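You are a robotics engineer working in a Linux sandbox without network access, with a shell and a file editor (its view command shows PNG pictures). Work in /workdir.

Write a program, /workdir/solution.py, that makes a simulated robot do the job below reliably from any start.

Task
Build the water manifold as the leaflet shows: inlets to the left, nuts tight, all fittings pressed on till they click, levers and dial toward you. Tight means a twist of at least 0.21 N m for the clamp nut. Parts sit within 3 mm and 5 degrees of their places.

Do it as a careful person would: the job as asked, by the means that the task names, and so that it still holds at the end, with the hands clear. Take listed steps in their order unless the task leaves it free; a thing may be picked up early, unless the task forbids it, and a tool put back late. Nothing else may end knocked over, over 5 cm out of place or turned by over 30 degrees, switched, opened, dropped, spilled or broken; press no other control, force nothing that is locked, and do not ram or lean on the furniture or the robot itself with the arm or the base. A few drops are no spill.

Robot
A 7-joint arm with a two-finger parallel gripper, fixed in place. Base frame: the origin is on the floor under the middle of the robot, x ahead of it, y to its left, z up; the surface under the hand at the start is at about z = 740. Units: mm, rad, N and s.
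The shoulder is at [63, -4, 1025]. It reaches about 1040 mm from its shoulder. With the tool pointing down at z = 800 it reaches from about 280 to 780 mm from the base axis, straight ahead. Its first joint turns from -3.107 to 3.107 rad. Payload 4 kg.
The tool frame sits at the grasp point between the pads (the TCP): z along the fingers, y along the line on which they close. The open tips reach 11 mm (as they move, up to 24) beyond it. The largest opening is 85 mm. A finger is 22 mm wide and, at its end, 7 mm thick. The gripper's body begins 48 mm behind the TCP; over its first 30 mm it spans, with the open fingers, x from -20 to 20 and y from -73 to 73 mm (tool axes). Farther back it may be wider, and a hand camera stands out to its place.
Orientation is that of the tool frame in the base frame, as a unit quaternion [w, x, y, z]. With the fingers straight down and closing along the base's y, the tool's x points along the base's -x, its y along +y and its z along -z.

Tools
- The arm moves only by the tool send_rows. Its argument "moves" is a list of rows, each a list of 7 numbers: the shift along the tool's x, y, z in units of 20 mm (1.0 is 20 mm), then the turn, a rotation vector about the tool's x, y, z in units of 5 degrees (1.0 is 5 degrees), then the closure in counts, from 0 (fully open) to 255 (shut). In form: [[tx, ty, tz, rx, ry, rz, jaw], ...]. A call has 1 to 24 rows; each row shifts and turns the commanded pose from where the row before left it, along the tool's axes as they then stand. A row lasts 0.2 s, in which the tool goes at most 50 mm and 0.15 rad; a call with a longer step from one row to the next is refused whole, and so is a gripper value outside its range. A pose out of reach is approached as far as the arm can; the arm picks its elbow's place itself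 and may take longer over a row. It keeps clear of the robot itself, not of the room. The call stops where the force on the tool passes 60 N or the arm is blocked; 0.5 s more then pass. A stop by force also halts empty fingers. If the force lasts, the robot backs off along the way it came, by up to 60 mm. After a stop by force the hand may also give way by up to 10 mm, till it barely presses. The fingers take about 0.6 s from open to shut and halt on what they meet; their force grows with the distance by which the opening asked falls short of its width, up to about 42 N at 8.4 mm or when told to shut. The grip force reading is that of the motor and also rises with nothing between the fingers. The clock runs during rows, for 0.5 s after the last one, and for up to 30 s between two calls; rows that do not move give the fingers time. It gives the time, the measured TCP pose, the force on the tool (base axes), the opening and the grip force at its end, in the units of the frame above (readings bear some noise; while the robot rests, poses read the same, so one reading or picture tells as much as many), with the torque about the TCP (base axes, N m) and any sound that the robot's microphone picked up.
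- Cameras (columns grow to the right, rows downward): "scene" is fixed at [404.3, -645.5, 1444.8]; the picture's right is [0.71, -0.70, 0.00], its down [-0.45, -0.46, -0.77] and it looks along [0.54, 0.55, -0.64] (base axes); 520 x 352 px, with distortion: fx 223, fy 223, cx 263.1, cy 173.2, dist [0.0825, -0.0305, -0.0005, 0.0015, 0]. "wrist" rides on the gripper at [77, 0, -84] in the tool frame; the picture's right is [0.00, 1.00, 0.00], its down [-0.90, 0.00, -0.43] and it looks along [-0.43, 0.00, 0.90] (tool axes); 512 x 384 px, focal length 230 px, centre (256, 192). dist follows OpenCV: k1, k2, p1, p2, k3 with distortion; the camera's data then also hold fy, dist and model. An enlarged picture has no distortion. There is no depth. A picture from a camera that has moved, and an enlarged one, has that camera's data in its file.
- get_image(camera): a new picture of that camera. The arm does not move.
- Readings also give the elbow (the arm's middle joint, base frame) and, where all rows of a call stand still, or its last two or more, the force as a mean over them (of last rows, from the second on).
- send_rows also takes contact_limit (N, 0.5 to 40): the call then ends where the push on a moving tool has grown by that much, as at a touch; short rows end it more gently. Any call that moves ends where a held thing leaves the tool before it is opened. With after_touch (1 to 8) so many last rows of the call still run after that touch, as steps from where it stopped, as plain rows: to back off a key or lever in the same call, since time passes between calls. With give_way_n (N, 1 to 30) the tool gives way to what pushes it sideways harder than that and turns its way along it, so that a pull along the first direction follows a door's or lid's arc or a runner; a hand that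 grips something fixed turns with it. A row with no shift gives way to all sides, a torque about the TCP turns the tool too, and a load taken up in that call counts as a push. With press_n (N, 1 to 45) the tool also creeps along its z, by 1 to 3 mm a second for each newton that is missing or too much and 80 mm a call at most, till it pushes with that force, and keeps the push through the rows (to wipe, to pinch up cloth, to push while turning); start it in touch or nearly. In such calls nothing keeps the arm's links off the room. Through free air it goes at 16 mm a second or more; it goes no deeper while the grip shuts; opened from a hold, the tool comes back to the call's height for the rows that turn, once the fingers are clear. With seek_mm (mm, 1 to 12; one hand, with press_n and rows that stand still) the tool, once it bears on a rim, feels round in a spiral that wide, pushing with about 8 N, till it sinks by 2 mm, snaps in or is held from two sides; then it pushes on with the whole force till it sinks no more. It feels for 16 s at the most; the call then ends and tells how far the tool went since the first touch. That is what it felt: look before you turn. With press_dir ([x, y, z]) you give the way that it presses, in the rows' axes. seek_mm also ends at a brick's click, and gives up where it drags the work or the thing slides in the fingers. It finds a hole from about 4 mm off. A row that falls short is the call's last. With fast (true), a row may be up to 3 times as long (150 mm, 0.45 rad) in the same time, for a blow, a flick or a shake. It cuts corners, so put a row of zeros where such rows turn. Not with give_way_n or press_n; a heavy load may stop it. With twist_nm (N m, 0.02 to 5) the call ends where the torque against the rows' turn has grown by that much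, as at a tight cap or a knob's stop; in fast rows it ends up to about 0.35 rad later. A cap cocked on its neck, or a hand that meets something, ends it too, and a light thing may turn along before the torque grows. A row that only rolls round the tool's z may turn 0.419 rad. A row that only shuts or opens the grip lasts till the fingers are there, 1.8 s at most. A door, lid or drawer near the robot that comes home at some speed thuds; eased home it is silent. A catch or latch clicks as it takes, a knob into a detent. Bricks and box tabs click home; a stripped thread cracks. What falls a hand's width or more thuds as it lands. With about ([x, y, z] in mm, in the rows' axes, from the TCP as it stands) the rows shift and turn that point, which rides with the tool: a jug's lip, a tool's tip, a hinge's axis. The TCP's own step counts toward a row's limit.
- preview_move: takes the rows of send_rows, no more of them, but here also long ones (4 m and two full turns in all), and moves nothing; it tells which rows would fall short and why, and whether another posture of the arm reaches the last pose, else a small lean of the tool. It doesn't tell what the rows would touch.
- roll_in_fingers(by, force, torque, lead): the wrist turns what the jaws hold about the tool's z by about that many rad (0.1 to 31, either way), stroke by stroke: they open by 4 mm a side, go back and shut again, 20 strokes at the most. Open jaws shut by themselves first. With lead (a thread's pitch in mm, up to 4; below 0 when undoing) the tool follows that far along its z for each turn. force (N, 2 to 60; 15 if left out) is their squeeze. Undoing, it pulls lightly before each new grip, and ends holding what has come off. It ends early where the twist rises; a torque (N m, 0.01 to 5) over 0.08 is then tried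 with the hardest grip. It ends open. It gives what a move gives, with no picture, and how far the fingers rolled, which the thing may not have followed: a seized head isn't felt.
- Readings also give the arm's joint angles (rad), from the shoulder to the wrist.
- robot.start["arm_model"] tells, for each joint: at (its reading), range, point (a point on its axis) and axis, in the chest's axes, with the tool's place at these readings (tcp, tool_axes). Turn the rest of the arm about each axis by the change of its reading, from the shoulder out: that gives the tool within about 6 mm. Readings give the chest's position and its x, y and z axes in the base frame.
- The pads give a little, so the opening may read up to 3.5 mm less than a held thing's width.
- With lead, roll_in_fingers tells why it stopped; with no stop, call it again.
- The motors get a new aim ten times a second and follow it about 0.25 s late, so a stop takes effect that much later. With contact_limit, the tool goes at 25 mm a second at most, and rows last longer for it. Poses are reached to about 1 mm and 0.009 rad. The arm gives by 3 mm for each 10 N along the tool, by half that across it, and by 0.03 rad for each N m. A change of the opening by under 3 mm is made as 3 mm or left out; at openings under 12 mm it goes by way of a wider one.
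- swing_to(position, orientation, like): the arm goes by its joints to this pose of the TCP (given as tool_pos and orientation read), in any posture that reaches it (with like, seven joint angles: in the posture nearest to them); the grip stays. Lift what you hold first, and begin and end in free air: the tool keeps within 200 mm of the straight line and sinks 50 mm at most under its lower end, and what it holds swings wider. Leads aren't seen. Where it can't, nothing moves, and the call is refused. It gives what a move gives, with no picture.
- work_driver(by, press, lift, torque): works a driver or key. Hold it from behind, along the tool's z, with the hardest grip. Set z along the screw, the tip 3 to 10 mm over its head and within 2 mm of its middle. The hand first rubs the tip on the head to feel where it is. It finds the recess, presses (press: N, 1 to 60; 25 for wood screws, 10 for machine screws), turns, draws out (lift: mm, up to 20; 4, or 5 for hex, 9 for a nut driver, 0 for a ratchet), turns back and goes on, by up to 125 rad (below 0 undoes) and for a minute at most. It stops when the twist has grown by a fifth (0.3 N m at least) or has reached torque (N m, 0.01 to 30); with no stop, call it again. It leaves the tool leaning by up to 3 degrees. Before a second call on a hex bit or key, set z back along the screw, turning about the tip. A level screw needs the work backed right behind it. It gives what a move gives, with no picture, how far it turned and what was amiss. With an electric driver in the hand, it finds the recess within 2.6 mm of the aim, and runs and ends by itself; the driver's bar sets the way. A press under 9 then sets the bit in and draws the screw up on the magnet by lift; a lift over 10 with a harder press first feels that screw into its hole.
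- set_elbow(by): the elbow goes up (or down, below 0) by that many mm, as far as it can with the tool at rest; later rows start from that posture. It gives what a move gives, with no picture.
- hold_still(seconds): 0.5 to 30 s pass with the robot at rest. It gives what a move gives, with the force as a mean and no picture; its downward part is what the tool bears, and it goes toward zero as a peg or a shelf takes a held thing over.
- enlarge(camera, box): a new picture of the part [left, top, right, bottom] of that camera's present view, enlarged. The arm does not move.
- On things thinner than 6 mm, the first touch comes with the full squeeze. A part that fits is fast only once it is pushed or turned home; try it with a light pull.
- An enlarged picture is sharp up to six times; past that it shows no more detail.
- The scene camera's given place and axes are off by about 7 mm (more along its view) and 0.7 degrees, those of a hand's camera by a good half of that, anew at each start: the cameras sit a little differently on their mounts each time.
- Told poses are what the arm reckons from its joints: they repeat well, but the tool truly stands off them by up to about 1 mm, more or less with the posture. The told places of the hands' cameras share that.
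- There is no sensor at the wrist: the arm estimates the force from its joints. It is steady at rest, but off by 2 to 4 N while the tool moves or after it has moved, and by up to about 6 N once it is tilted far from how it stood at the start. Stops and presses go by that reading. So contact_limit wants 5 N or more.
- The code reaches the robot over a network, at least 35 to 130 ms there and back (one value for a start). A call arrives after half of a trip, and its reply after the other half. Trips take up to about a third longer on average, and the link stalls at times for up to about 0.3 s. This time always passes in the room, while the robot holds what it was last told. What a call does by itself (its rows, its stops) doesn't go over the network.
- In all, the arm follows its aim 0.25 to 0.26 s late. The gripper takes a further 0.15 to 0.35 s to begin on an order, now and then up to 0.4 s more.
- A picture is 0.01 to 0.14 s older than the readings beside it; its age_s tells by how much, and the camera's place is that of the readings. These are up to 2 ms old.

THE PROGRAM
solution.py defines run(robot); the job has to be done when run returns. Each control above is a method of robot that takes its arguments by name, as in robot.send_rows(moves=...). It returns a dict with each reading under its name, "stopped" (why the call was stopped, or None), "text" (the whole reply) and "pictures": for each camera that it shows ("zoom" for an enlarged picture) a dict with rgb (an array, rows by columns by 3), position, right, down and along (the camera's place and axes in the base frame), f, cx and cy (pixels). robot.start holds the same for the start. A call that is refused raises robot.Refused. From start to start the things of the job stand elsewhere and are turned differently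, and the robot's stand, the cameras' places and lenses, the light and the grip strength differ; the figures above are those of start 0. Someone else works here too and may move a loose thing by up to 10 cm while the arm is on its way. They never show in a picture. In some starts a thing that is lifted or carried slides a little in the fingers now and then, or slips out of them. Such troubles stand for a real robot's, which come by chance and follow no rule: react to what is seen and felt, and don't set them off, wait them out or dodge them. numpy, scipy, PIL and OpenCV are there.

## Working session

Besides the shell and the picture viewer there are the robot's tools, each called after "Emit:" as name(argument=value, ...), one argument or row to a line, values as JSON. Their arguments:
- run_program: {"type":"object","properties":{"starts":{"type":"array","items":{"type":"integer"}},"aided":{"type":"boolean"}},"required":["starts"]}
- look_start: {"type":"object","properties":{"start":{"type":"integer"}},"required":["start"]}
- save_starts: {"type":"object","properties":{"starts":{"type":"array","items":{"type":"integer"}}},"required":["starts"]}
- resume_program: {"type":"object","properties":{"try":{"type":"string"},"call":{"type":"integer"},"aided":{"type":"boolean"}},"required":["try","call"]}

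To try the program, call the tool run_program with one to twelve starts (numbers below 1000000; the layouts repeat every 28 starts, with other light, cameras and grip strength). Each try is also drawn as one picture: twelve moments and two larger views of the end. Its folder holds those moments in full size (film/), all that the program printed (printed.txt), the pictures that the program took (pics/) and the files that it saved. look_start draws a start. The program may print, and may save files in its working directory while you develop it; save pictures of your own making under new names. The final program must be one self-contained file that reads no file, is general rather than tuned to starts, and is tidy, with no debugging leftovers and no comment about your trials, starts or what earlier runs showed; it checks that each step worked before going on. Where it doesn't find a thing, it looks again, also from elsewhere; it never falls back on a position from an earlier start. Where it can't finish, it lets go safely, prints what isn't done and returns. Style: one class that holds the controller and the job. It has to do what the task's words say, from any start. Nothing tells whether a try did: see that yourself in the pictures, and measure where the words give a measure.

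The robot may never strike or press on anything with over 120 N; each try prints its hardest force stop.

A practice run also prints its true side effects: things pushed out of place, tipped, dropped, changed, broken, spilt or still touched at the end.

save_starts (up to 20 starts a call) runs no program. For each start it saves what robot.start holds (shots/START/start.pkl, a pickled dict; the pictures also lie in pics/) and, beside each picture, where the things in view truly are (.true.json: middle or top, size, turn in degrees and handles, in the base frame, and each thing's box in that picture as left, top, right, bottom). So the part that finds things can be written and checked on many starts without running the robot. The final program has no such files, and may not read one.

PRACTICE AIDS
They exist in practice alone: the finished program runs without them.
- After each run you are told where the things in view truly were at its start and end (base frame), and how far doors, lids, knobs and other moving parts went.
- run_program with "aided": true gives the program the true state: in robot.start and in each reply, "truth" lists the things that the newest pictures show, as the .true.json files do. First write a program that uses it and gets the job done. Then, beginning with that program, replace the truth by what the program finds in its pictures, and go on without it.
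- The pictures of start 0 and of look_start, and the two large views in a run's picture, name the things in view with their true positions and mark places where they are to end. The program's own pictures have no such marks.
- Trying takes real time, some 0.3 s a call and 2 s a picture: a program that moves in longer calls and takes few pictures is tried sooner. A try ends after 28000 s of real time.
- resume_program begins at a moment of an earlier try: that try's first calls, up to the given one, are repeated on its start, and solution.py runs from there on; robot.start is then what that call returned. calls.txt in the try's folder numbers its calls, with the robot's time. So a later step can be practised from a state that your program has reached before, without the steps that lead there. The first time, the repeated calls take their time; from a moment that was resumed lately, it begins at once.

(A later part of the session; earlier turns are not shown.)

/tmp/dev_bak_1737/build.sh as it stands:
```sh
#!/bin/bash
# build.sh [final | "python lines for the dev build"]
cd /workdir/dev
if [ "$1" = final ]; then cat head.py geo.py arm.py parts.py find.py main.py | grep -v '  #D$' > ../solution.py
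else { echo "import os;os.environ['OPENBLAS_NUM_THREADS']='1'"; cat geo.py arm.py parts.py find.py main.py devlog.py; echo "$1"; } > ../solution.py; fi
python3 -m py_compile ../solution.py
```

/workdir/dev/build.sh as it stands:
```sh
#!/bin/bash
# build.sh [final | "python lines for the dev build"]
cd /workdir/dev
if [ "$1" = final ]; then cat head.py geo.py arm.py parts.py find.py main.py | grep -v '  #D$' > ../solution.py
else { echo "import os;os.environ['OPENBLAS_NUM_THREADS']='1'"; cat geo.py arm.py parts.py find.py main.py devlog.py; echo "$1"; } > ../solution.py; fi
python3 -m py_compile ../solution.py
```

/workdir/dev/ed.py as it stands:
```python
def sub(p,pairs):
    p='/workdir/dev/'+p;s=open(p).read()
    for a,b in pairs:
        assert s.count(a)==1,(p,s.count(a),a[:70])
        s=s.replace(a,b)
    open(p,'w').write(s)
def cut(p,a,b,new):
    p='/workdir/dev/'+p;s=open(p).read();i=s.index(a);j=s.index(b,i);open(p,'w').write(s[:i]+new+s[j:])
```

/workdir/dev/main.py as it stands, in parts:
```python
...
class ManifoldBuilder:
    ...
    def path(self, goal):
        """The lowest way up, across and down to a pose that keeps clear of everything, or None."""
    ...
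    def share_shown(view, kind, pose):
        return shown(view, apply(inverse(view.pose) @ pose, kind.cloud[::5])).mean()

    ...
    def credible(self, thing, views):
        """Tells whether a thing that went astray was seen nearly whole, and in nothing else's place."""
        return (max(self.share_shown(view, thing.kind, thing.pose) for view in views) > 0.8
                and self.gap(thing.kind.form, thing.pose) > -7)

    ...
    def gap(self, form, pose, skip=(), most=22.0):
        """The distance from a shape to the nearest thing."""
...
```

```bash
cd /workdir; sed -n 821,1200p dev/main.py
```

```text
            return False
        self.things = everything + [self.thing_at(step.kind, self.named(step.base)[0].pose @ step.seat)
                                    for step in STEPS if step.base != "board"]
        reached = self.within_reach(thing, pose)
        self.things = everything
        return not reached

    def precautions(self, step):
        """Plans, or None, that take loose parts away from the board before the fittings on it are in the way."""
        for thing in self.things if step.base != "board" and len(self.used) < 6 else ():
            if thing.loose and self.hemmed(thing, thing.pose):
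                for rest in (UPRIGHT, *self.rests_of(thing.kind, thing.pose)[:2]):
                    yield self.staged(thing, thing.pose, rest, lambda pose: not self.hemmed(thing, pose))

    def plan(self, step):
        """What to do next toward a step: put a part in, stand one up, fetch one or clear the way to one."""
        parts = sorted((thing for thing in self.named(step.kind.name) if thing.loose),
                       key=lambda thing: np.linalg.norm(thing.middle - self.pose[:3, 3]))
        shifts = (self.staged(thing, thing.pose, self.rests_of(thing.kind, thing.pose)[0]) for thing in parts)
        clearings = (self.clearings(thing, step) for thing in parts)
        options = chain(self.precautions(step), self.plans_for(parts, step), *clearings, shifts)
        plan = next(filter(None, options), None)
        if plan is not None:
            plan.pose = plan.thing.pose
            return plan
        self.doubts += 1
        if self.doubts > 2:
            raise RuntimeError(f"no {step.kind.name} can be taken from where it lies")
        for thing in parts:
            self.lose(thing)
        raise InterruptedError

    def kept(self, plan):
        """A plan, adjusted to where its thing has been seen since, or None if it no longer fits."""
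        thing, hold = plan.thing, plan.hold
        middle, yaw = apply(plan.pose, thing.kind.form.middle), untwist(thing.pose @ inverse(plan.pose))[5]
        hand = shift(*thing.middle[:2]) @ turn(Z, yaw) @ shift(*-middle[:2]) @ hold.hand
        if (not any(thing is other for other in self.things) or np.linalg.norm(thing.middle - middle) > 5
                or self.burden(hand, hold.width, hold.opening, thing) > 2 * self.bearable()):
            return None
        plan.pose, hold.hand = thing.pose, hand
        return plan

    # ------------------------------------------------------------ handling

    def reach_in(self, hold):
        """Brings the open fingers down to a hold."""
        self.set_jaw(hold.opening)
        self.move(hold.hand @ shift(0, 0, -45), within=0.6)
        self.touch(hold.hand, limit=8, stride=5)
        if self.off(hold.hand) < 4:
            self.touch(hold.hand, limit=8)
        if self.off(hold.hand) > 3:
            LOG("BLOCKED", untwist(inverse(hold.hand) @ self.pose))  #D
            self.blocked.append(hold.hand)
            raise InterruptedError

    def pick(self, thing, hold):
        self.reach_in(hold)
        self.set_jaw(0)
        LOG("pick", thing.kind.name, self.opening, untwist(inverse(hold.hand) @ self.pose))  #D
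        if not hold.least < self.opening < hold.width + 3.5:
            self.blocked.append(hold.hand)
            self.set_jaw(hold.opening)
            raise InterruptedError
        grasp = inverse(self.pose) @ thing.pose
        centre = apply(grasp, hold.centre)
        across = max([*grasp[:3, :3].T, *-grasp[:3, :3].T], key=lambda axis: axis[1])
        if thing.kind.long and self.opening < 29:
            grasp = shift(*centre) @ turn(np.cross(across, Y), np.degrees(1)) @ shift(*-centre) @ grasp
        self.held, self.hold, self.grasp = thing, hold, shift(0, -centre[1], 0) @ grasp
        self.move(shift(0, 0, 25) @ self.pose, stride=12)

    def let_go(self, opening):
        """Opens the fingers and backs off to where the camera sees the thing."""
        thing, self.held = self.held, None
        self.place(thing, self.pose @ self.grasp)
        self.set_jaw(opening)
        hover = self.hover(self.pose)
        self.move(self.pose @ shift(0, 0, -40), stride=15)
        self.move(hover)

    def put_down(self, spot, anyhow=False):
        thing = self.held
        self.used.append(spot[:3, 3])
        self.travel(shift(0, 0, 42) @ self.setting(spot, self.grasp, self.hold))
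        self.measure_grasp(self.look_at(thing.kind, self.pose @ self.grasp)[-1:])
        hand = self.setting(spot, self.grasp, self.hold)
        if self.burden(hand, self.hold.width, self.hold.opening, thing) == np.inf and not anyhow:
            raise InterruptedError
        self.move(shift(0, 0, 22) @ hand, within=1.0)
        rest = self.force
        self.touch(shift(0, 0, 4) @ hand, limit=6, stride=5)
        if self.off(hand) > 7 and not anyhow:
            raise InterruptedError
        self.touch(shift(0, 0, -0.7) @ hand, limit=6, stride=1.5)
        LOG("down", untwist(self.pose @ inverse(hand))[3:], self.pose[:3, 3] - hand[:3, 3], self.force - rest)  #D
        self.relax(rest)
        self.let_go(self.hold.opening)
        self.place(thing, spot)

    def put_aside(self):
        """Sets what the hand holds down on a free spot, in whichever way it can."""
        thing = self.held
        spots = list(islice(self.spots(thing, thing.middle), 20))
        for rest in self.rests_of(thing.kind, self.pose @ self.grasp):
            for spot in self.set_downs(thing, self.grasp, self.hold, rest, spots):
                return self.put_down(spot, anyhow=True)
        self.put_down(thing.pose, anyhow=True)

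    def shove(self, plan):
        """Moves a thing on the table with the fingertips, without lifting it."""
        hand = plan.hold.hand
        self.reach_in(plan.hold)
        self.set_jaw(plan.hold.width)
        for offset in plan.way:
            self.touch(shift(*offset) @ hand, limit=15, stride=5)
        self.set_jaw(plan.hold.opening)
        self.place(plan.thing, shift(*(self.pose[:3, 3] - hand[:3, 3] - plan.way[-1])[:2]) @ plan.end)
        hover = self.hover(self.pose)
        self.move(shift(*(-4 * unit((plan.way[-1] - plan.way[0]) * (1, 1, 0)) + 20 * Z)) @ self.pose, stride=12)
        self.move(hover)

    def aim(self, step, seat):
        """Measures the held part and what takes it in the same pictures. Gives the hand's pose with the part home."""
        base, thing = self.named(step.base)[0], self.held
        views = self.look_at(thing.kind, self.pose @ self.grasp, base.pose @ seat)
        self.measure_grasp(views[-1:])
        pose, found = self.fit(base.kind, base.pose, views, SEATED, (3, 1.5, 1), base,
                               shift(*apply(base.pose, seat[:3, 3])))
        LOG("aim", step.kind.name, (pose @ seat)[:3, 3], (pose @ seat - base.pose @ seat)[:3, 3], found)  #D
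        hand = (pose if found > 0.4 else base.pose) @ seat @ inverse(self.grasp)
        if hand[2, 2] > -0.98 or self.burden(hand, self.hold.width, round(self.hold.width + 8), thing) == np.inf:
            raise InterruptedError
        return hand

    def wiggle(self, reach):
        """Presses lightly and circles, so that what rests on a rim finds its way in."""
        angles = np.linspace(0, 4 * np.pi, 24)
        radii = reach * np.minimum(1, np.minimum(0.4 * angles, 2 * angles[::-1]))
        way = np.zeros((24, 7))
        way[:, [0, 1, 5]] = radii[:, None] * np.c_[np.cos(angles) / 20, np.sin(angles) / 20, np.sin(1.5 * angles) / 15]
        self.send(np.diff(way, axis=0) + self.jaw * np.eye(7)[6], press_n=9)

    def enter(self, step, seat):
        """Lowers the held part into or onto its seat till it meets resistance.

        Gives the hand's pose with the part home, and the force reading from before the touch."""
        hand = self.named(step.base)[0].pose @ seat @ inverse(self.grasp)
        self.travel(shift(0, 0, step.entry + 60) @ hand)
        fitting = step.base != "board"
        needed = 2.0 if fitting or step.kind.name == "nut" else step.entry - 3.0
        for dx, dy in ((0, 0), (0, 0), (-1, 0), (0, 1), (0, -1), (1, 0), (-1, 1), (1, -1), (-1, -1), (1, 1)):
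            self.move(shift(0, 0, step.entry + (55 if fitting else 12)) @ hand, stride=20, within=1.0)
            hand = self.aim(step, seat) @ shift(dx, dy)
            self.move(shift(0, 0, step.entry + 9) @ hand, stride=15, within=1.0)
            self.move(shift(0, 0, step.entry + 3) @ hand, stride=10, within=0.3)
            rest = self.force
            self.touch(shift(0, 0, -2.5) @ hand, limit=12 if fitting else 7, stride=2)
            for reach in () if fitting else (1.5, 2.5, 3.5):
                if self.pose[2, 3] > hand[2, 3] + step.entry - needed:
                    LOG("wiggle", reach, hand[2, 3] + step.entry - self.pose[2, 3], untwist(inverse(hand) @ self.pose))  #D
                    self.wiggle(reach)
            depth = hand[2, 3] + step.entry - self.pose[2, 3]
            LOG("enter", step.kind.name, (dx, dy), depth, step.entry, self.pose[:2, 3] - hand[:2, 3], self.force - rest)  #D
            if depth > needed:
                return hand, rest
            self.move(shift(0, 0, depth + 6) @ self.pose, stride=8)
        raise InterruptedError

    def press(self, hand, rest, pivot, loads):
        """Pushes a fitting on, ever harder, and rocks it about its socket, till it clicks."""
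        for most in loads:
            for _ in range(20):
                load = self.force - rest
                if self.clicked or load[2] > most:
                    break
                if self.pose[2, 3] < hand[2, 3] - 5:
                    return
                self.nudge((*(0.7 * (hand[:2, 3] - self.pose[:2, 3]) + 0.2 * load[:2]), -2.5))
            for axis in (3, 4, 5):
                LOG("press", most, axis, self.pose[2, 3] - hand[2, 3], self.force - rest, self.clicked)  #D
                if self.clicked:
                    return
                sway = np.outer((1, 1, 0, -1, -1, -1, -1, 0, 1, 1, 0), np.eye(6)[axis] / 5)
                self.send(np.c_[sway, np.full(len(sway), self.jaw)], about=[0, 0, float(pivot)])

    def push_on(self, hand, rest):
        """Presses the held fitting home and lets it go."""
        thing, opening = self.held, round(self.hold.width + 8)
        home = hand @ self.grasp
        by_friction = thing.kind.name == "cap"
        self.press(hand, rest, self.grasp[2, 3] - 6, (24,) if by_friction else (26, 34, 42, 48))
        thing.loose = not self.clicked
        self.relax(rest)
        if not self.clicked and not by_friction:
            self.move(shift(0, 0, SOCKET_DEPTH + 30) @ hand, stride=4)
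            raise InterruptedError
        self.let_go(opening)
        if not self.clicked:
            height = thing.kind.form.corners[:, 2].max()
            hand = hand_at(apply(home, (0, 0, height + fingertip(0))), heading(hand[:3, 0]))
            self.set_jaw(0)
            self.move(shift(0, 0, SOCKET_DEPTH + 3) @ hand, within=0.5)
            rest = self.force
            self.touch(hand, stride=2)
            self.press(hand, rest, fingertip(0) + height - 6, (30, 40, 48))
            thing.loose = not self.clicked
            self.relax(rest)
            self.move(shift(0, 0, HOVER) @ hand)
        self.place(thing, home)

    def tighten(self, hand, rest):
        """Runs the held nut down its stud till it is tight."""
        self.relax(rest, keep=2)
        thing, self.held = self.held, None
        home, wrist = hand @ self.grasp, self.joints[6]
        for _ in range(5):
            reply = self.call("roll_in_fingers", by=31, lead=THREAD_LEAD, torque=NUT_TORQUE)
            LOG("roll", self.pose[2, 3] - hand[2, 3], reply["stopped"], reply["fingers rolled"])  #D
            if "torque" in (reply["stopped"] or ""):
                thing.loose = False
                break
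        self.jaw = float(np.clip(3 * (85 - self.opening), 0, 255))
        self.place(thing, home)
        self.move(shift(0, 0, 25) @ self.pose, stride=12)
        self.move(shift(0, 0, HOVER - 25) @ self.pose)
        self.move(*(self.pose @ turn(Z, np.degrees(self.joints[6] - wrist) * part) for part in (0.5, 1)))

    def inspect(self, thing, step, seat):
        """Looks at a part that was put in. Gives its shift and turn from its seat, or None if it isn't there."""
        base = self.named(step.base)[0]
        views = self.look_at(thing.kind, thing.pose)
        seen, _ = self.fit(base.kind, base.pose, views, SEATED, (2, 1), base, shift(*apply(base.pose, seat[:3, 3])))
        spread = (2, 2, 2, 0.5, 0.5, 1, 0.01) if thing.kind.long else ON_SPIGOT
        turns = (0,) if thing.kind.long or thing.kind.name == "cap" else (0, 10, -10, 20, -20, 30, -30, 45, -45)
        pose, found = max((self.fit(thing.kind, seen @ seat @ turn(Z, yaw), views[-1:], spread, skip=thing) for yaw in turns),
                          key=lambda fit: fit[1])
        error = inverse(seen @ seat) @ pose
        LOG("inspect", thing.kind.name, untwist(error), found)  #D
        if found < 0.4:
            return None
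        self.place(thing, base.pose @ seat @ error)
        return untwist(error)

    def true_up(self, thing, step, within):
        """Turns a valve on its spigot till its lever is within so many degrees of facing the robot."""
        for _ in range(4):
            error = self.inspect(thing, step, step.seat)
            hold = next(self.holds(thing, thing.pose), None)
            if error is None or hold is None or abs(error[5]) < within:
                return
            self.set_jaw(hold.opening)
            self.travel(self.hover(hold.hand))
            self.move(hold.hand @ shift(0, 0, -45), within=0.6)
            self.touch(hold.hand @ shift(0, 0, -1), limit=8, stride=5)
            self.set_jaw(0)
            self.move(self.pose @ turn(Z, error[5]))
            self.set_jaw(hold.opening)
            self.move(self.pose @ shift(0, 0, -HOVER), stride=20)

    def put_in(self, step, seat):
        """Puts the held part in, makes it fast and checks that it sits as it should."""
        thing, self.clicked = self.held, False
        self.entries += 1
        hand, rest = self.enter(step, seat)
        if step.base != "board":
            self.push_on(hand, rest)
        elif thing.kind.name == "nut":
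            self.tighten(hand, rest)
        else:
            self.relax(rest)
            self.let_go(round(self.hold.width + 8))
        if "valve" in thing.kind.name and not thing.loose:
            self.true_up(thing, step, 2.2)
            return
        error = self.inspect(thing, step, seat)
        if thing.kind.long and error is not None and np.abs(error[:3]).max() < 2.8 and np.abs(error[3:]).max() < 3:
            thing.loose = False
            self.place(thing, self.named(step.base)[0].pose @ seat @ twist(error * (1, 1, 0, 0, 0, 1)))

    def seated(self, step):
        """The part that a step has put in, or None."""
        home = apply(self.named(step.base)[0].pose, step.seat[:3, 3])
        return next((thing for thing in self.named(step.kind.name)
                     if not thing.loose and np.linalg.norm(thing.pose[:3, 3] - home) < 20), None)

    def advance(self, step):
        """Does the next thing toward a step. Tells whether the step was found done."""
        if self.seated(step):
            return True
        if self.entries > 4:
            raise RuntimeError(f"the {step.kind.name} does not go in")
        plan = None
        for attempt in range(6):
            self.seek(step.kind)
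            plan = attempt > 1 and self.kept(plan) or self.plan(step)
            hover = self.hover(plan.hold.hand)
            DEV.plan(self, plan)  #D
            if self.still and plan.thing.seen is self.plain and self.off(hover) < 15:
                break
            if self.off(hover) > 10:
                self.set_jaw(max(self.opening, plan.hold.opening))
                self.travel(hover)
            self.watch(plan.thing)
        else:
            raise InterruptedError
        if plan.seat is None and plan.spot is None:
            self.shove(plan)
        else:
            self.pick(plan.thing, plan.hold)
            DEV.drop(self, step, plan)  #D
            if plan.seat is None:
                self.put_down(plan.spot)
            else:
                self.put_in(step, plan.seat)
        return False

    def back_away(self):
        """Gets the hand out from among the things after a move went wrong."""
        if self.pose[2, 3] < self.table + 150:
            way = shift(0, 0, 60) @ self.pose if self.held else self.pose @ shift(0, 0, -70)
            with suppress(InterruptedError):
                self.move(way, stride=15)

    def persist(self, action, times):
        """Repeats an action till it tells of success, and backs away whenever it goes wrong."""
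        for _ in range(times):
            try:
                if self.held:
                    self.put_aside()
                if action():
                    return True
            except (InterruptedError, self.robot.Refused):
                DEV.trouble()  #D
                self.back_away()
        return False

    def do_step(self, step):
        self.used, self.blocked, self.doubts, self.entries = [], [], 0, 0
        if not self.persist(partial(self.advance, step), 24):
            raise RuntimeError(f"the {step.kind.name} would not go in")

    def review(self):
        """Takes a last look at each lever, as the valves turn freely on their spigots."""
        for step in STEPS:
            valve = self.seated(step)
            if valve and "valve" in step.kind.name:
                self.travel(hand_at(apply(valve.pose, (0, 0, 60 + HOVER)), heading(valve.pose[:3, 0]) - 90))
                self.true_up(valve, step, 3.0)
        return True

    def withdraw(self):
        self.travel(turn(Z, 15) @ hand_at((480, 0, SURVEY_HEIGHT), 0, 25))
        return True

    def build(self):
        done = 0
        try:
            if not self.persist(self.take_stock, 3):
                raise RuntimeError("the table could not be surveyed")
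            for step in STEPS:
                DEV.step(self, [s is step for s in STEPS].index(True))  #D
                if DEV.stress and DEV.tolerant(self, step): continue  #D
                self.do_step(step)
                done += 1
            self.persist(self.review, 2)
        except RuntimeError as trouble:
            DEV.trouble()  #D
            print(f"Not finished: {trouble}. Still to be put in:", ", ".join(step.kind.name for step in STEPS[done:]))
        if not self.persist(self.withdraw, 3) and self.held:
            with suppress(InterruptedError, self.robot.Refused):
                self.touch(shift(0, 0, self.table - self.pose[2, 3]) @ self.pose, stride=15)
                self.let_go(self.hold.opening)


def run(robot):
    ManifoldBuilder(robot).build()
    DEV.end()  #D
```

```bash
cd /workdir; cat dev/head.py dev/parts.py dev/arm.py
```

```text
"""Builds the water manifold of the leaflet with one arm and its wrist camera.

The parts are modelled as convex solids. They are found in a survey of the table and measured again from close by,
on the table, in the hand and on their seats. A part that lies wrong or out of reach is first stood up or drawn nearer.
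Every step is checked by sight, force or sound, and tried again if it did not work.
"""


# ---------------------------------------------------------------- the things of the job

PITCH = 44.0            # between the spigots of a bar
SPIGOT_TOP = 45.0       # over the underside of a bar
SOCKET_DEPTH = 16.0     # of a fitting that has clicked home
BOARD_HALF = (75, 180)
BOARD_TOP = 10.0        # this and the next four: over the table
SADDLE_FLOOR = 23.8
POST_TOP = 45.5
STRAP_SEAT = 49.8
STUD_TOP = 75.0
UPRIGHT = np.eye(4)


def board_solids():
    solids = [block("wood", (-75, 75), (-180, 180), (0, BOARD_TOP))]
    for side in (1, -1):
        at, wide = shift(0, 150 * side), (-10, 10)
        upright = at @ turn(X, 90)
        middle = [(-26, 23.3), (26, 23.3), (26, 42), (24, POST_TOP), (-24, POST_TOP), (-26, 42)]
        solids += [block("black", (-70, 70), wide, (BOARD_TOP, 23.3), at), prism("black", middle, *wide, at=upright),
                   rod("steel", 4, POST_TOP, STUD_TOP, at=at)]
        for end in (1, -1):
            post = np.array([(54, 23.3), (70, 23.3), (70, POST_TOP), (56, POST_TOP), (54, 42)]) * (end, 1)
            solids += [prism("black", post, *wide, at=upright),
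                       rod("steel", 2.8, POST_TOP, 58.5, at=at @ shift(62 * end), sides=16),
                       rod("steel", 3.6, BOARD_TOP, 10.8, at=shift(66 * end, 171 * side), sides=16)]
    return solids


def spigot_at(index):
    """The top of a bar's spigot, counted from the inlet."""
    return shift(0, (2.5 - index) * PITCH, SPIGOT_TOP)


def bar_solids(colour):
    inlet = shift(0, 0, 13) @ turn(X, -90)
    solids = [block(colour, (-12.5, 12.5), (-168, 168), (0, 25.6)), rod("brass", 11.4, 168, 176, at=inlet, sides=6),
              rod("brass", 8.7, 176, 194, at=inlet)]
    solids += [block(colour, (-16, 16), (133.3 * end, 138.5 * end), (0.5, 25.5)) for end in (1, -1)]
    for at in map(spigot_at, range(6)):
        solids += [rod("red" if colour == "red" else "copper", 7.3, -19.4, -1, at=at), rod("copper", 7.3, -1, 0, 0.87, at),
                   rod("black", 5.5, 0, 0.1, at=at)]
    return solids


# A bar with its row of spigots filled in.
BAR_BULK = shape([block("none", (-12, 12), (-168, 168), (0, 25)), block("none", (-7, 7), (-118, 118), (0, SPIGOT_TOP))])


def valve_solids(colour):
    return [rod(colour, 12.5, 0, 15.8), rod("brass", 12.5, 15.8, 18.8), rod(colour, 12.5, 18.8, 35.7),
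            rod(colour, 12.5, 35.7, 38, 0.83), rod(colour, 5, 38, 41), rod("brass", 6.4, 41, 53),
            rod("brass", 6.4, 53, 58, 0.85), rod("brass", 4.2, 11, 18.8, at=shift(0, 0, 29) @ turn(Y, -90)),
            block(colour, (-24.6, -18.8), (-4.3, 4.3), (17.7, 40.1))]


def gauge_solids():
    dial = shift(0, 0, 47) @ turn(Y, -90)
    return [rod("black", 12.4, 0, 21), rod("brass", 6, 21, 28, sides=6), rod("black", 20, -8.7, 8.7, at=dial),
            rod("white", 17, 8.7, 8.75, at=dial)]


def strap_solids():
    holes = [rod("hole", radius, 10, 10.05, at=shift(x)) for x, radius in ((0, 4.7), (62, 3.6), (-62, 3.6))]
    return [block("steel", (-72, 72), (-11, 11), (0, 10))] + holes


def nut_solids():
    section = [turn(Z, 60 * k)[:2, :2] @ (14.3, side) for k in range(6) for side in (-6, 6)]
    return [prism("black", section, 0, 18)]


def cap_solids():
    return [rod("white", 12.5, 0, 23.7), rod("white", 12.5, 23.7, 26, 0.84), rod("hole", 7.5, -0.05, 0)]


def leaflet_solids():
    return [block("paper", (0, 3), (-210, 210), (0, 297), at=turn(Y, 24))]


def cloud_of(form, spacing):
    """Points that cover a shape: its edges, and its faces as seen from the six sides."""
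    lengths = np.linalg.norm(form.ends[:, 1] - form.ends[:, 0], axis=1)
    points = [np.linspace(*ends, int(length / spacing) + 2) for ends, length in zip(form.ends, lengths)]
    low, high = form.corners.min(0), form.corners.max(0)
    for axis in range(3):
        lines = [np.arange(low[k], high[k], spacing) if k != axis else [form.middle[k]] for k in range(3)]
        sheet = np.stack(np.meshgrid(*lines), -1).reshape(-1, 3)
        for eye in form.middle + 1e4 * np.outer((1, -1), np.eye(3)[axis]):
            hit, depth = cast(form, eye, sheet - eye)
            points.append(eye + (sheet - eye)[hit >= 0] * depth[hit >= 0, None])
    points = np.vstack(points)
    return points[np.unique(np.round(points / (0.7 * spacing)), axis=0, return_index=True)[1]]


def pinch(centre, axis, width, depths, around=False, final=False, cost=0.0, give=3.5):
    """A place for the pads. They close along the axis, or anywhere around it, to the width less at most the give.
    depths: how far the tips go past the centre, at least and at most. By a final pinch the thing can be put in."""
    return Record(centre=centre, axis=axis, width=width, depths=depths, around=around, final=final, cost=cost,
                  least=width - give)


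def lying(height, middle, pitch, roll):
    """A fitting on its side, its top toward x."""
    return shift(0, 0, height) @ turn(Y, pitch) @ turn(Z, roll) @ shift(0, 0, -middle)


def kind_of(name, solids, keys, pinches=(), usual=(UPRIGHT,), upset=(), period=360, count=1, spacing=3.0, berth=0.0,
            needs=1.05):
    """keys weigh the paints that give a thing away, and needs is the rating at which it counts as found; usual and
    upset are the ways in which it rests as laid out and after a fall; berth is the extra room that the hand leaves it."""
    form = shape(solids)
    return Record(name=name, form=form, keys=keys, pinches=pinches, usual=usual, rests=[*usual, *upset], period=period,
                  count=count, cloud=cloud_of(form, spacing), berth=berth, needs=needs, long=form.radius > 60)


def bar_kind(colour):
    pinches = [pinch((0, y, 13), X, 25.5, (-3, depth), final=True, cost=abs(y) / 8 + (9 - depth) / 6)
               for y in (0, 25, -25) for depth in (9, 4, -1)]
    pinches += [pinch((0, y, 12.8), Z, 25.6, (-4, depth), cost=2 + abs(y) / 15 + (9 - depth) / 6)
                for y in (0, PITCH, -PITCH) for depth in (9, 2, -4)]
    pinches += [pinch((0, y, 12.8), Y, 35, (2, depth), around=True, cost=4 + abs(y) / 15 + (9 - depth) / 4, give=13)
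                for y in (0, 3, -3, PITCH, -PITCH) for depth in (9, 5, 2)]
    pinches += [pinch((0, y, 39.5), Y, 14.6, (2, 6), cost=5) for y in (PITCH / 2, -PITCH / 2)]
    return kind_of(f"{colour} bar", bar_solids(colour), {colour: 0.55, "brass": 0.15}, pinches,
                   upset=[lying(14.5, 13, 90, roll) for roll in (0, 180)], needs=1.0)


def valve_kind(colour, count):
    pinches = [pinch((0, 0, 50), Z, 13, (10.5, 10.5), around=True, final=True),
               pinch((0, 0, 52.5), Z, 13, (4, 7), around=True), pinch((0, 0, 50), Z, 13, (1, 2), around=True, cost=2),
               pinch((0, 0, 4), Z, 25, (4, 9), around=True, cost=1), pinch((0, 0, 4), Z, 25, (1, 1), around=True, cost=4),
               pinch((0, 0, 29), Z, 58, (2, 9), cost=-1), pinch((0, 0, 29), Z, 58, (-2, -1), cost=3)]
    usual = [lying(12.5, 29, 90, roll) for roll in (108.5, -108.5)]
    return kind_of(f"{colour} valve", valve_solids(colour), {colour: 0.5, "brass": 0.2}, pinches, usual, [UPRIGHT],
                   count=count)


KINDS = {kind.name: kind for kind in (
    kind_of("board", board_solids(), dict(wood=0.55, black=0.2), period=180, spacing=4.0, needs=0.9),
    bar_kind("red"),
    bar_kind("blue"),
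    kind_of("leaflet", leaflet_solids(), {}, spacing=12.0, berth=12.0),
    valve_kind("red", 4),
    valve_kind("blue", 5),
    kind_of("gauge", gauge_solids(), dict(black=0.55, brass=0.1), usual=[lying(11.3, 33.5, 94.4, 180)],
            upset=[lying(11.3, 33.5, 94.4, 0), UPRIGHT], pinches=[
        pinch((0, 0, 40), X, 17.4, (17.5, 17.5), final=True), pinch((0, 0, 47), X, 40, (-2, 6), around=True),
        pinch((0, 0, 10), Z, 24.8, (2, 5), around=True, cost=2), pinch((0, 0, 33.5), Z, 67, (-2, 8), cost=2)]),
    kind_of("nut", nut_solids(), dict(black=0.55), period=60, count=2, upset=[lying(15.5, 9, 90, 0)], pinches=[
        pinch((0, 0, 9), Z, 31, (-3, 3), around=True, final=True), pinch((0, 0, 12), Z, 31, (0, 1), around=True, cost=1),
        pinch((0, 0, 9), Z, 18, (-4, 5), cost=3)]),
    kind_of("cap", cap_solids(), dict(white=0.4), period=10, count=2,
            upset=[lying(12.5, 13, 90, 0), lying(13, 13, 180, 0)], pinches=[
        pinch((0, 0, 13), Z, 25, (1, 5), around=True, final=True), pinch((0, 0, 13), Z, 26, (-2, 5), cost=3)]),
    kind_of("strap", strap_solids(), dict(hole=0.35), period=180, count=2, pinches=[
        pinch((x, 0, 5), Y, 22, (-7, 3.5), final=True, cost=abs(x) / 10) for x in (0, 20, -20)]),
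)}


def step_of(name, base, seat, entry):
    """One part of the build: its seat on the thing that takes it, and how far above the seat the two first meet."""
    return Record(kind=KINDS[name], base=base, seat=seat, entry=entry)


def fittings(name, bar, spigots):
    return [step_of(name, bar, spigot_at(index) @ shift(0, 0, -SOCKET_DEPTH), SOCKET_DEPTH) for index in spigots]


# The leaflet's steps. On the board x points away from the robot and y to its left.
STEPS = [step_of("red bar", "board", shift(40, 0, SADDLE_FLOOR), POST_TOP - SADDLE_FLOOR),
         step_of("blue bar", "board", shift(-40, 0, SADDLE_FLOOR), POST_TOP - SADDLE_FLOOR),
         *(step_of("strap", "board", shift(0, y, STRAP_SEAT), STUD_TOP - STRAP_SEAT) for y in (150, -150)),
         *(step_of("nut", "board", shift(0, y, STRAP_SEAT + 10), STUD_TOP - STRAP_SEAT - 10) for y in (150, -150)),
         *fittings("red valve", "red bar", (0, 1, 3, 4)),
         *fittings("cap", "red bar", (2, 5)),
         *fittings("blue valve", "blue bar", (0, 1, 2, 4, 5)),
         *fittings("gauge", "blue bar", (3,))]


@lru_cache(maxsize=None)
def hand_form(inner, opening):
    """The room that the hand takes as it comes along its z, with what the pads sweep from the opening down to inner."""
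    tip, half, rear = fingertip(opening), opening / 2, -200
    swing = heading((half - 4.9, tip + 32.3)) - heading((37.6, 43.3))
    out, up = (30.6, -83.4) + turn(Z, swing)[:2, :2] @ (31.5, -3.8)
    link = [(half + 2, tip - 6), (half + 7, tip - 6), (half + 30, tip - 46), (half + 32.5, tip - 51), (out + 5, up + 5),
            (out + 7, up), (out + 7, rear), (half + 2, rear)]
    link = np.array(link)[ConvexHull(link).vertices]
    solids = [rod("black", 47, -330, -92, sides=8), block("black", (-62, -20), (-21, 21), (rear, -85)),
              block("black", (20, 104), (-16, 16), (rear, -77)), block("black", (40, 80), (-46, 46), (rear, -138)),
              block("black", (-20, 20), (-half - 20, half + 20), (-92, -48))]
    for side in (1, -1):
        solids += [block("black", (-11, 11), (side * inner / 2, side * (half + 7.3)), (tip - 38, fingertip(inner))),
                   prism("black", link * (side, 1), -13, 13, at=turn(Z, 90) @ turn(X, 90)),
                   block("black", (-20, 20), (side * (half + 2), side * (half + 16)), (-48, tip - 38))]
    return shape(solids)


def upright(pose):
    return pose[2, 2] > 0.95


def as_it_lies(kind, pose):
    """A way of resting on the table, if only for a moment, that keeps the attitude of a pose."""
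    attitude = shift(*-pose[:3, 3]) @ pose
    return shift(0, 0, -apply(attitude, kind.form.corners)[:, 2].min()) @ attitude


def holds_of(kind, pose, lowest, final):
    """The ways in which the hand could take a thing from above, with the fingertips no lower than a height."""
    for grip in kind.pinches:
        if final and not (grip.final and upright(pose)):
            continue
        centre, axis = apply(pose, grip.centre), pose[:3, :3] @ grip.axis
        if grip.around and abs(axis[2]) > 0.9:
            yaws = [(heading(pose[:3, 1]) + 90 + a, 0.5 * abs(np.sin(np.radians(a)))) for a in range(0, 360, 15)]
        elif grip.around or abs(axis[2]) < 0.2:
            yaws = [(heading(axis) + a + (0 if grip.around else 90), 0.0) for a in (0, 180)]
        else:
            continue
        for lean in (0,) if final else (0, 15, -15, 25, -25, 35, -35, 45, 55):
            room = (centre[2] - lowest - 11 * abs(np.sin(np.radians(lean)))) / np.cos(np.radians(lean))
            if room >= grip.depths[0]:
                onward = shift(0, 0, min(room, grip.depths[1]) - fingertip(grip.width))
                for yaw, askew in yaws:
                    hand = hand_at(centre, yaw, lean) @ onward
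                    for spare, cost in ((15, 0.0), (7, 1.0)):
                        yield Record(hand=hand, width=grip.width, opening=min(round(grip.width + spare), 85),
                                     least=grip.least, centre=grip.centre, cost=grip.cost + askew + cost)


# ---------------------------------------------------------------- the arm

def pose_of(position, orientation):
    pose = shift(*position)
    pose[:3, :3] = Rotation.from_quat(np.roll(orientation, -1)).as_matrix()
    return pose


def hand_at(point, yaw, lean=0.0):
    """The tool pointing down, camera toward yaw, its fingers leaning toward the camera's side."""
    return shift(*point) @ turn(Z, yaw) @ turn(X, 180) @ turn(Y, lean)


def fingertip(opening):
    """How far the fingertips stand beyond the TCP."""
    return np.sqrt(57.5 ** 2 - (opening / 2 - 5.5) ** 2) - 33


def arm_of(start):
    model = start["arm_model"]
    chest = shift(*start["chest position"])
    chest[:3, :3] = np.array(start["chest axes"]).T
    arm = Record(at=np.array(model["at"]), points=apply(chest, model["point"]),
                 axes=unit(np.array(model["axis"]) @ chest[:3, :3].T),
                 tool=pose_of(start["tool_pos"], start["orientation"]))
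    arm.upper, arm.fore = (np.linalg.norm(arm.points[i + 2] - arm.points[i]) for i in (1, 3))
    arm.wrist = apply(inverse(arm.tool), arm.points[5])
    return arm


def forward(arm, joints):
    """The tool's pose, and a point and the axis of each joint."""
    moved, points, axes = np.eye(4), [], []
    for point, axis, angle in zip(arm.points, arm.axes, np.degrees(joints - arm.at)):
        points.append(apply(moved, point))
        axes.append(moved[:3, :3] @ axis)
        moved = moved @ turn(axis, angle)
        moved[:3, 3] = points[-1] - moved[:3, :3] @ point
    return moved @ arm.tool, np.array(points), np.array(axes)


def slack(joints):
    """How far a posture is from the nearest end of the joints' working ranges, in rad."""
    return min(np.min(joints - (-3.0, -2.2, -1, 0.15, -2.2, 0.05, -3.0)),
               np.min((3.0, 2.2, 1, 2.53, 2.2, 2.04, 3.0) - joints))


def joints_for(arm, pose):
    """The elbow-up posture for a pose of the tool, or None where it is out of reach."""
    wrist = apply(pose, arm.wrist)
    aim = wrist - (*arm.points[0, :2], arm.points[1, 2])
    if np.linalg.norm(aim) > arm.upper + arm.fore - 5:
        return None
    for _ in range(3):
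        bend = np.arccos(np.clip((aim @ aim - arm.upper ** 2 - arm.fore ** 2) / (2 * arm.upper * arm.fore), -1, 1))
        pitch = np.arctan2(np.hypot(*aim[:2]), aim[2]) - np.arctan2(arm.fore * np.sin(bend),
                                                                   arm.upper + arm.fore * np.cos(bend))
        joints = np.array([np.arctan2(aim[1], aim[0]), pitch, 0, bend, 0, 0, 0])
        straight, points, axes = forward(arm, joints)
        aim = aim + wrist - points[5]
    basis = np.array([np.cross(axes[5], axes[4]), axes[5], axes[4]])
    m = basis @ pose[:3, :3] @ straight[:3, :3].T @ basis.T
    joints[4:] = (np.arctan2(m[1, 2], m[0, 2]), np.arccos(np.clip(m[2, 2], -1, 1)),
                  np.arctan2(m[2, 1], -m[2, 0]) * np.sign(axes[4] @ axes[6]))
    return joints if slack(joints) > 0 else None
```

```bash
cd /workdir; cat /tmp/c6.py; python3 - <<'E'
import sys;sys.path.insert(0,'dev')
from ed import *
sub('main.py',[("""        return (max(self.share_shown(view, thing.kind, thing.pose) for view in views) > 0.8
                and self.gap(thing.kind.form, thing.pose) > -7)""","""        overlap = min(7, 0.3 * np.ptp(thing.kind.form.corners, axis=0).min())
        return (max(self.share_shown(view, thing.kind, thing.pose) for view in views) > 0.8
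                and self.gap(thing.kind.form, thing.pose) > -overlap)""")])
sub('parts.py',[("for x in (0, 20, -20)]),","for x in (0, 12, -12, 20, -20)]),")])
E
dev/build.sh; ls /tmp/cases | grep 041 | head -80
```

```text
exec(open('/workdir/dev/why.py').read())
np.set_printoptions(precision=1,suppress=True,linewidth=200)
ims=[]
for spec in sys.argv[2:]:
  run,ns=spec.split(':');ns=[int(x) for x in ns.split(',')]
  for tag,n,b,k in cases('/tmp/cases/%s.pkl'%run):
    if n not in ns: continue
    B=b.named('board')[0].pose;t0=time.time();b.blocked=[];b.used=[];b.doubts=0;b.entries=0
    if k['args']: b.recheck(k['views'],k['args'][0])
    old=list(b.things);M=[kk.name for kk in b.missing()];open('/tmp/log%d.txt'%os.getpid(),'w');R=[]
    LOG=lambda *a:R.append(a)
    b.find(k['views'],*k['args'])
    print(run,n,len(k['views']),'%.0fs'%(time.time()-t0),[(a[1],[(round(r,2),t) for r,t in a[2][:3]]) for a in R if a[0]=='find'],flush=True)
    for t in b.things[len(old):]:
        print('    ',t.kind.name,apply(inverse(B),t.middle),(inverse(B)@t.pose)[:3,2],end=' ')
        for v in (b.sides(k['views'],t.kind,t.pose)*2)[:2]:
            line=outline(t.kind.form,inverse(v.pose)@t.pose,v,most=900);im=v.rgb.copy()
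            for p in line.pixels: cv2.circle(im,tuple(np.round(p*16).astype(int)),6,(0,255,0),-1,cv2.LINE_8,4)
            x,y=np.clip(line.pixels.mean(0),(110,110),(402,274)).astype(int);im=im[y-110:y+110,x-110:x+110,::-1].copy();cv2.putText(im,run[-2:]+' %d'%n,(3,14),0,.5,(0,255,255));ims.append(im)
        try:
            st=[s for s in STEPS if s.kind is t.kind and not b.seated(s)][0]
            p=next(filter(None,chain(b.plans_for([t],st),(b.staged(t,t.pose,r) for r in b.rests_of(t.kind,t.pose)[:1]))));print('plan w',p.hold.width,'mount' if p.seat is not None else 'rake' if p.spot is None else p.spot[2,:3])
        except Exception as e: print('noplan',repr(e),reasons(b,t,'fetch'))
while len(ims)%6: ims.append(0*ims[-1])
cv2.imwrite(sys.argv[1],np.vstack([np.hstack(ims[i:i+6]) for i in range(0,len(ims),6)]))
041_start48.pkl
041_start52.pkl
041_start55.pkl
041_start57.pkl
041_start64.pkl
041_start70.pkl
```

```bash
cd /workdir; timeout 500 python3 /tmp/c6.py /tmp/o.png 041_start64:124,1852 041_start70:364,153 041_start57:390,143 041_start48:201 2>&1 | cut -c1-260
```

```text
041_start64 124 6 2s [('strap', [(1.2, 0), (1.14, 6), (1.1, 0)])]
     strap [  6.2 131.   53.8] [-0. -0.  1.] plan w 22 mount
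041_start64 1852 6 2s [('strap', [(1.28, 2), (1.09, 0), (0.9, 1)])]
041_start70 153 6 2s [('strap', [(0.89, 0), (0.88, 0), (0.77, 6)])]
041_start70 364 6 2s [('strap', [(1.11, 0), (1.05, 5), (0.74, 0)])]
041_start57 143 6 2s [('strap', [(0.99, 0), (0.94, 0), (0.87, 1)])]
041_start57 390 6 2s [('strap', [(1.11, 0), (1.01, 0), (0.91, 0)])]
041_start48 201 6 2s [('strap', [(0.66, 0), (0.65, 0), (0.63, 0)])]
```

```bash
cd /workdir; dev/build.sh final; awk 'length>120{print FILENAME":"FNR": "length": "$0}' solution.py; wc -l solution.py; python3 -m pyflakes solution.py 2>&1 | head; cat dev/geo.py
```

```text
solution.py:64: 124:     return [shift(*(part * offset)) @ last for part in np.linspace(-1, 0, int(np.linalg.norm(offset) / spacing + 1.95))[1:]]
solution.py:374: 123:         solids += [rod("red" if colour == "red" else "copper", 7.3, -19.4, -1, at=at), rod("copper", 7.3, -1, 0, 0.87, at),
solution.py:444: 122:     upset are the ways in which it rests as laid out and after a fall; berth is the extra room that the hand leaves it."""
solution.py:465: 122:                pinch((0, 0, 4), Z, 25, (4, 9), around=True, cost=1), pinch((0, 0, 4), Z, 25, (1, 1), around=True, cost=4),
solution.py:484: 121:         pinch((0, 0, 9), Z, 31, (-3, 3), around=True, final=True), pinch((0, 0, 12), Z, 31, (0, 1), around=True, cost=1),
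solution.py:984: 122:         told[:3, :3] = Rotation.from_matrix(np.array([picture["right"], picture["down"], picture["along"]]).T).as_matrix()
solution.py:1011: 123:         return [plain] + [self.photograph((width / 4, top, 3 * width / 4, top + height / 2)) for top in (0, 0.44 * height)]
solution.py:1189: 123:         """Learns how the camera sits on the hand from the board, seen from several sides, and feels the board's height."""
solution.py:1211: 126:         sights = [(board.kind.form, view, lambda values, told=view.told: inverse(told @ twist(values[:6])) @ board_at(values),
solution.py:1357: 131:         return 5 * failures + 15 / gap + 20 / (body - 8) + 0.3 / min(map(slack, postures)) + 2 * strain + max(outside - 50, 0) / 20
solution.py:1436: 122:                 if cost < EASY and self.inset(apply(pose, form.corners)).min() > 0 and self.gap(form, pose, [thing]) > 20:
solution.py:1493: 122:             poses = [shift(*(edge + pull * top)) @ turn(axis, angle) @ shift(*-edge) @ pose for angle in range(0, 91, 15)]
solution.py:1537: 123:             for other in sorted(near, key=lambda other: distance(form, apply(inverse(plan.hold.hand), other.cloud)).min()):
solution.py:1772: 126:         pose, found = max((self.fit(thing.kind, seen @ seat @ turn(Z, yaw), views[-1:], spread, skip=thing) for yaw in turns),
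1906 solution.py
python3.13: No module named pyflakes
import heapq
from contextlib import suppress
from functools import lru_cache, partial
from itertools import chain, islice, product
from types import SimpleNamespace as Record

import cv2
import numpy as np
from numpy.lib.stride_tricks import sliding_window_view
from scipy import ndimage
from scipy.spatial import ConvexHull, cKDTree
from scipy.spatial.transform import Rotation

# ---------------------------------------------------------------- poses (4 x 4, mm and degrees)

X, Y, Z = np.eye(3)


def shift(x=0.0, y=0.0, z=0.0):
    pose = np.eye(4)
    pose[:3, 3] = x, y, z
    return pose


def turn(axis, degrees):
    pose = np.eye(4)
    pose[:3, :3] = cv2.Rodrigues(np.radians(degrees) * np.asarray(axis, float))[0]
    return pose


def twist(six):
    """A small pose from a shift and a rotation vector in degrees."""
    return shift(*six[:3]) @ turn(six[3:], 1.0)


def untwist(pose):
    return np.r_[pose[:3, 3], Rotation.from_matrix(pose[:3, :3]).as_rotvec(degrees=True)]


def inverse(pose):
    back = np.eye(4)
    back[:3, :3] = pose[:3, :3].T
    back[:3, 3] = -pose[:3, 3] @ pose[:3, :3]
    return back


def apply(pose, points):
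    return np.asarray(points, float) @ pose[:3, :3].T + pose[:3, 3]


def unit(vectors):
    return vectors / np.maximum(np.linalg.norm(vectors, axis=-1, keepdims=True), 1e-9)


def between(first, last, spacing=25.0):
    """Poses on the straight way from one pose, which is left out, to another that is turned alike."""
    offset = last[:3, 3] - first[:3, 3]
    return [shift(*(part * offset)) @ last for part in np.linspace(-1, 0, int(np.linalg.norm(offset) / spacing + 1.95))[1:]]


def heading(vector):
    return np.degrees(np.arctan2(vector[1], vector[0]))


def wrap(degrees, period=360.0):
    return (degrees + period / 2) % period - period / 2


# ---------------------------------------------------------------- shapes made of convex solids

# Paint: (log brightness, red-green, blue-yellow) against the table.
PAINTS = dict(none=(0, 0, 0), red=(-0.2, 0.5, -0.25), blue=(-0.2, -0.15, 0.4), brass=(-0.1, 0.13, -0.33),
              copper=(0, 0.3, -0.25), wood=(0.1, 0.07, -0.13), black=(-1.2, 0, 0), hole=(-1.2, 0, 0),
              white=(0.5, 0, 0), paper=(0.5, 0, 0), steel=(0, 0, 0))
PAINT = {name: index for index, name in enumerate(PAINTS)}
TONES = np.array(list(PAINTS.values()))


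def prism(paint, section, low, high, taper=1.0, at=None):
    """A convex section drawn along z from low to high, its top scaled by taper."""
    section = np.asarray(section, float)
    ends = [np.c_[section * scale, np.full(len(section), z)] for scale, z in ((1.0, low), (taper, high))]
    corners = np.vstack(ends)
    return PAINT[paint], corners if at is None else apply(at, corners)


def rod(paint, radius, low, high, taper=1.0, at=None, sides=24):
    angles = np.arange(sides) * 2 * np.pi / sides
    return prism(paint, radius * np.c_[np.cos(angles), np.sin(angles)], low, high, taper, at)


def block(paint, xs, ys, zs, at=None):
    (x0, x1), (y0, y1) = sorted(xs), sorted(ys)
    return prism(paint, [(x0, y0), (x1, y0), (x1, y1), (x0, y1)], *zs, at=at)


def shape(solids):
    """Collects the faces and edges of solids for drawing, ray casting and distances."""
    planes, first, ends, faces, owner = [], [], [], [], []
    for index, (_, corners) in enumerate(solids):
        n, base = len(corners) // 2, len(planes)
        low, high = corners[:n], corners[n:]
        up = np.cross(low[1] - low[0], low[2] - low[1])
        normals = unit(np.vstack([np.cross(np.roll(low, -1, 0) - low, high - low), up, up]))
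        anchors = np.vstack([low, low[0], high[0]])
        normals *= np.sign(np.sum(normals * (anchors - corners.mean(0)), 1))[:, None]
        first.append(base)
        planes.extend(np.c_[normals, -np.sum(normals * anchors, 1)])
        for i in range(n):
            j = (i + 1) % n
            ends += [(low[i], low[j]), (high[i], high[j]), (low[j], high[j])]
            faces += [(base + i, base + n), (base + i, base + n + 1), (base + i, base + j)]
            owner += [index] * 3
    planes, faces = np.array(planes), np.array(faces)
    sharp = np.sum(planes[faces[:, 0], :3] * planes[faces[:, 1], :3], 1) < 0.75
    corners = np.vstack([c for _, c in solids])
    middle = (corners.min(0) + corners.max(0)) / 2
    return Record(solids=solids, paints=np.array([p for p, _ in solids]), planes=planes, first=np.array(first),
                  ends=np.array(ends), faces=faces, owner=np.array(owner), sharp=sharp, corners=corners,
                  middle=middle, radius=np.linalg.norm(corners - middle, axis=1).max())


def cast(form, eye, rays):
    """The solid that each ray meets first (-1: none), and how many ray lengths away."""
    slope = rays @ form.planes[:, :3].T
    slope[np.abs(slope) < 1e-9] = 1e-9
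    cross = -(form.planes[:, :3] @ eye + form.planes[:, 3]) / slope
    enter = np.maximum.reduceat(np.where(slope < 0, cross, -np.inf), form.first, axis=1)
    leave = np.minimum.reduceat(np.where(slope > 0, cross, np.inf), form.first, axis=1)
    enter[(enter > leave) | (enter < 0)] = np.inf
    depth = enter.min(1)
    return np.where(np.isfinite(depth), enter.argmin(1), -1), depth


def distance(form, points):
    """A lower bound of each point's distance from a shape, below 0 inside it."""
    heights = points @ form.planes[:, :3].T + form.planes[:, 3]
    return np.maximum.reduceat(heights, form.first, axis=1).min(1)


# ---------------------------------------------------------------- pictures

def project(view, points):
    """Pixels of points that are given in the camera's frame."""
    return view.f * points[..., :2] / np.maximum(points[..., 2:], 1.0) + view.centre


def rays_of(view, pixels):
    return np.concatenate([(pixels - view.centre) / view.f, np.ones(pixels.shape[:-1] + (1,))], -1)


def sample(image, pixels):
    pixels = pixels.astype(np.float32)
    return cv2.remap(image, pixels[..., 0], pixels[..., 1], cv2.INTER_LINEAR, borderMode=cv2.BORDER_REPLICATE)


def shown(view, points):
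    """Which points of the camera's frame lie in the picture and beside the fingers."""
    pixels = np.clip(project(view, points), 0, view.size - 1).astype(int)
    return (points[..., 2] > 20) & (view.clear[pixels[..., 1], pixels[..., 0]] > 0)


def tones_of(rgb, grey):
    """Brightness and two colour differences, with the table's grey as zero."""
    r, g, b = np.moveaxis(cv2.GaussianBlur(rgb.astype(np.float32), (0, 0), 0.7) / grey.astype(np.float32), -1, 0)
    total = r + g + b + 0.3
    return np.dstack([np.log(total / 3.3), (r - g) / total, (b - (r + g) / 2) / total])


def outline(form, seen_at, view, hiders=(), most=450):
    """Points on a shape's visible edges, with their normals in the picture and the paints on both sides."""
    back = inverse(seen_at)
    eye = back[:3, 3]
    facing = (form.planes[:, :3] @ eye + form.planes[:, 3] > 0)[form.faces]
    edges = np.flatnonzero((facing[:, 0] != facing[:, 1]) | (facing.all(1) & form.sharp))
    ends = project(view, apply(seen_at, form.ends[edges]))
    lengths = np.minimum(np.linalg.norm(ends[:, 1] - ends[:, 0], axis=1), 2000.0) + 1e-6
    marks = np.arange(0.5, lengths.sum(), max(2.0, lengths.sum() / (4 * most)))
    which = np.searchsorted(np.cumsum(lengths), marks)
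    share = 1 - (np.cumsum(lengths)[which] - marks) / lengths[which]
    edge = edges[which]
    points = form.ends[edge, 0] + share[:, None] * (form.ends[edge, 1] - form.ends[edge, 0])
    local = apply(seen_at, points)
    pixels = project(view, local)
    normals = unit(ends[which, 1] - ends[which, 0])[:, ::-1] * (1, -1)
    keep = np.flatnonzero(shown(view, local))
    keep = keep[::len(keep) // (2 * most) + 1]
    for other, other_at in ((form, seen_at), *hiders):
        other_back = inverse(other_at)
        slack = 1 - 0.7 / local[keep, 2] if other is form else 1 - 3.0 / local[keep, 2]
        keep = keep[cast(other, other_back[:3, 3], local[keep] @ other_back[:3, :3].T)[1] > slack]
    sides = [cast(form, eye, rays_of(view, pixels[keep] + s * normals[keep]) @ back[:3, :3].T)[0] for s in (-1.2, 1.2)]
    paints = np.where(np.array(sides) < 0, PAINT["none"], form.paints[np.array(sides)]).T
    crease = facing[edge[keep]].all(1) & (sides[0] == sides[1]) & (sides[0] == form.owner[edge[keep]])
    useful = (paints[:, 0] != paints[:, 1]) | (crease & ~TONES[paints[:, 0], 1:].any(1))
    keep = keep[useful]
    return Record(points=points[keep], pixels=pixels[keep], normals=normals[keep], paints=paints[useful],
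                  scale=view.f / local[keep, 2], crease=crease[useful])


def find_edges(line, view, reach):
    """Looks across each outline point, up to reach mm, for the step that its two paints should make."""
    span = np.maximum(reach * line.scale, 2.5)
    steps = np.arange(-np.ceil(span.max()) - 2, np.ceil(span.max()) + 2.1, 0.5)
    across = line.pixels[:, None] + steps[:, None] * line.normals[:, None]
    along = line.normals[:, None, ::-1] * (1, -1)
    profile = sum(sample(view.tones, across + k * along) for k in (-1.2, 0, 1.2)) / 3
    slope, steps = profile[:, 4:] - profile[:, :-4], steps[2:-2]
    step = TONES[line.paints[:, 1]] - TONES[line.paints[:, 0]]
    coloured = np.linalg.norm(step[:, 1:], axis=1) > 0.1
    dark = (TONES[line.paints, 0] < -1).sum(1) == 1
    step[:, 0] *= np.where(coloured & ~dark, 0.0, 0.3)
    strength = np.einsum("nsc,nc->ns", slope * (0.3, 1, 1), unit(step))
    plain = ~coloured & ~dark
    strength[plain] = np.linalg.norm(slope[plain] * (0.4, 1, 1), axis=2)
    rated = np.sqrt(np.maximum(strength, 0)) * np.exp(-0.35 * (steps / span[:, None]) ** 2)
    peak = (strength[:, 1:-1] >= strength[:, :-2]) & (strength[:, 1:-1] >= strength[:, 2:])
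    rated = np.where(peak & (np.abs(steps[1:-1]) <= span[:, None]), rated[:, 1:-1], 0)
    rows, best = np.arange(len(rated)), rated.argmax(1) + 1
    before, top, after = (strength[rows, best + k] for k in (-1, 0, 1))
    offset = steps[best] + 0.25 * np.clip((after - before) / np.maximum(2 * top - before - after, 1e-6), -1, 1)
    weight = np.clip((top - 0.012) / 0.04, 0, 1) * (rated.max(1) > 0) * np.where(line.crease, 0.5, 1)
    return offset, weight


def align(sights, values, spread, reaches=(5, 3, 1.5, 1)):
    """Adjusts values, which are expected within a spread of zero, till shapes' edges lie on the pictures' edges.

    Each sight is (shape, view, function from the values to the shape's pose in the camera, hiders).
    Gives the values and the share of the outline that was found.
    """
    values, found = np.array(values, float), 0.0
    stiffness = np.diag(1.0 / np.asarray(spread, float) ** 2)
    for reach in reaches:
        slopes, misses, weights, scales, worth = [], [], [], [], []
        for form, view, placed, hiders in sights:
            line = outline(form, placed(values), view, hiders)
            if len(line.points) < 5:
                continue
            offset, weight = find_edges(line, view, reach)
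            moved = [project(view, apply(placed(values + 0.01 * d), line.points)) for d in np.eye(len(values))]
            slopes.append(np.sum((np.array(moved) - line.pixels) * line.normals, 2).T / 0.01)
            misses.append(offset)
            weights.append(weight)
            scales.append(line.scale)
            worth.append(np.where(line.crease, 0.3, 1))
        if not slopes:
            return values, 0.0
        slope, miss, weight, scale, worth = map(np.concatenate, (slopes, misses, weights, scales, worth))
        change = np.zeros(len(values))
        for width in np.geomspace(reach, 0.3 * reach, 6):
            trust = 0.1 * weight / (1 + ((miss - slope @ change) / np.maximum(width * scale, 0.7)) ** 2) ** 2
            change = np.linalg.solve(slope.T * trust @ slope + stiffness, slope.T @ (trust * miss) - stiffness @ values)
        values = values + change
        near = np.abs(miss - slope @ change) < np.maximum(0.7 * scale, 1.0)
        found = float(np.average(near & (weight > 0.1), weights=worth))
    return values, found
```

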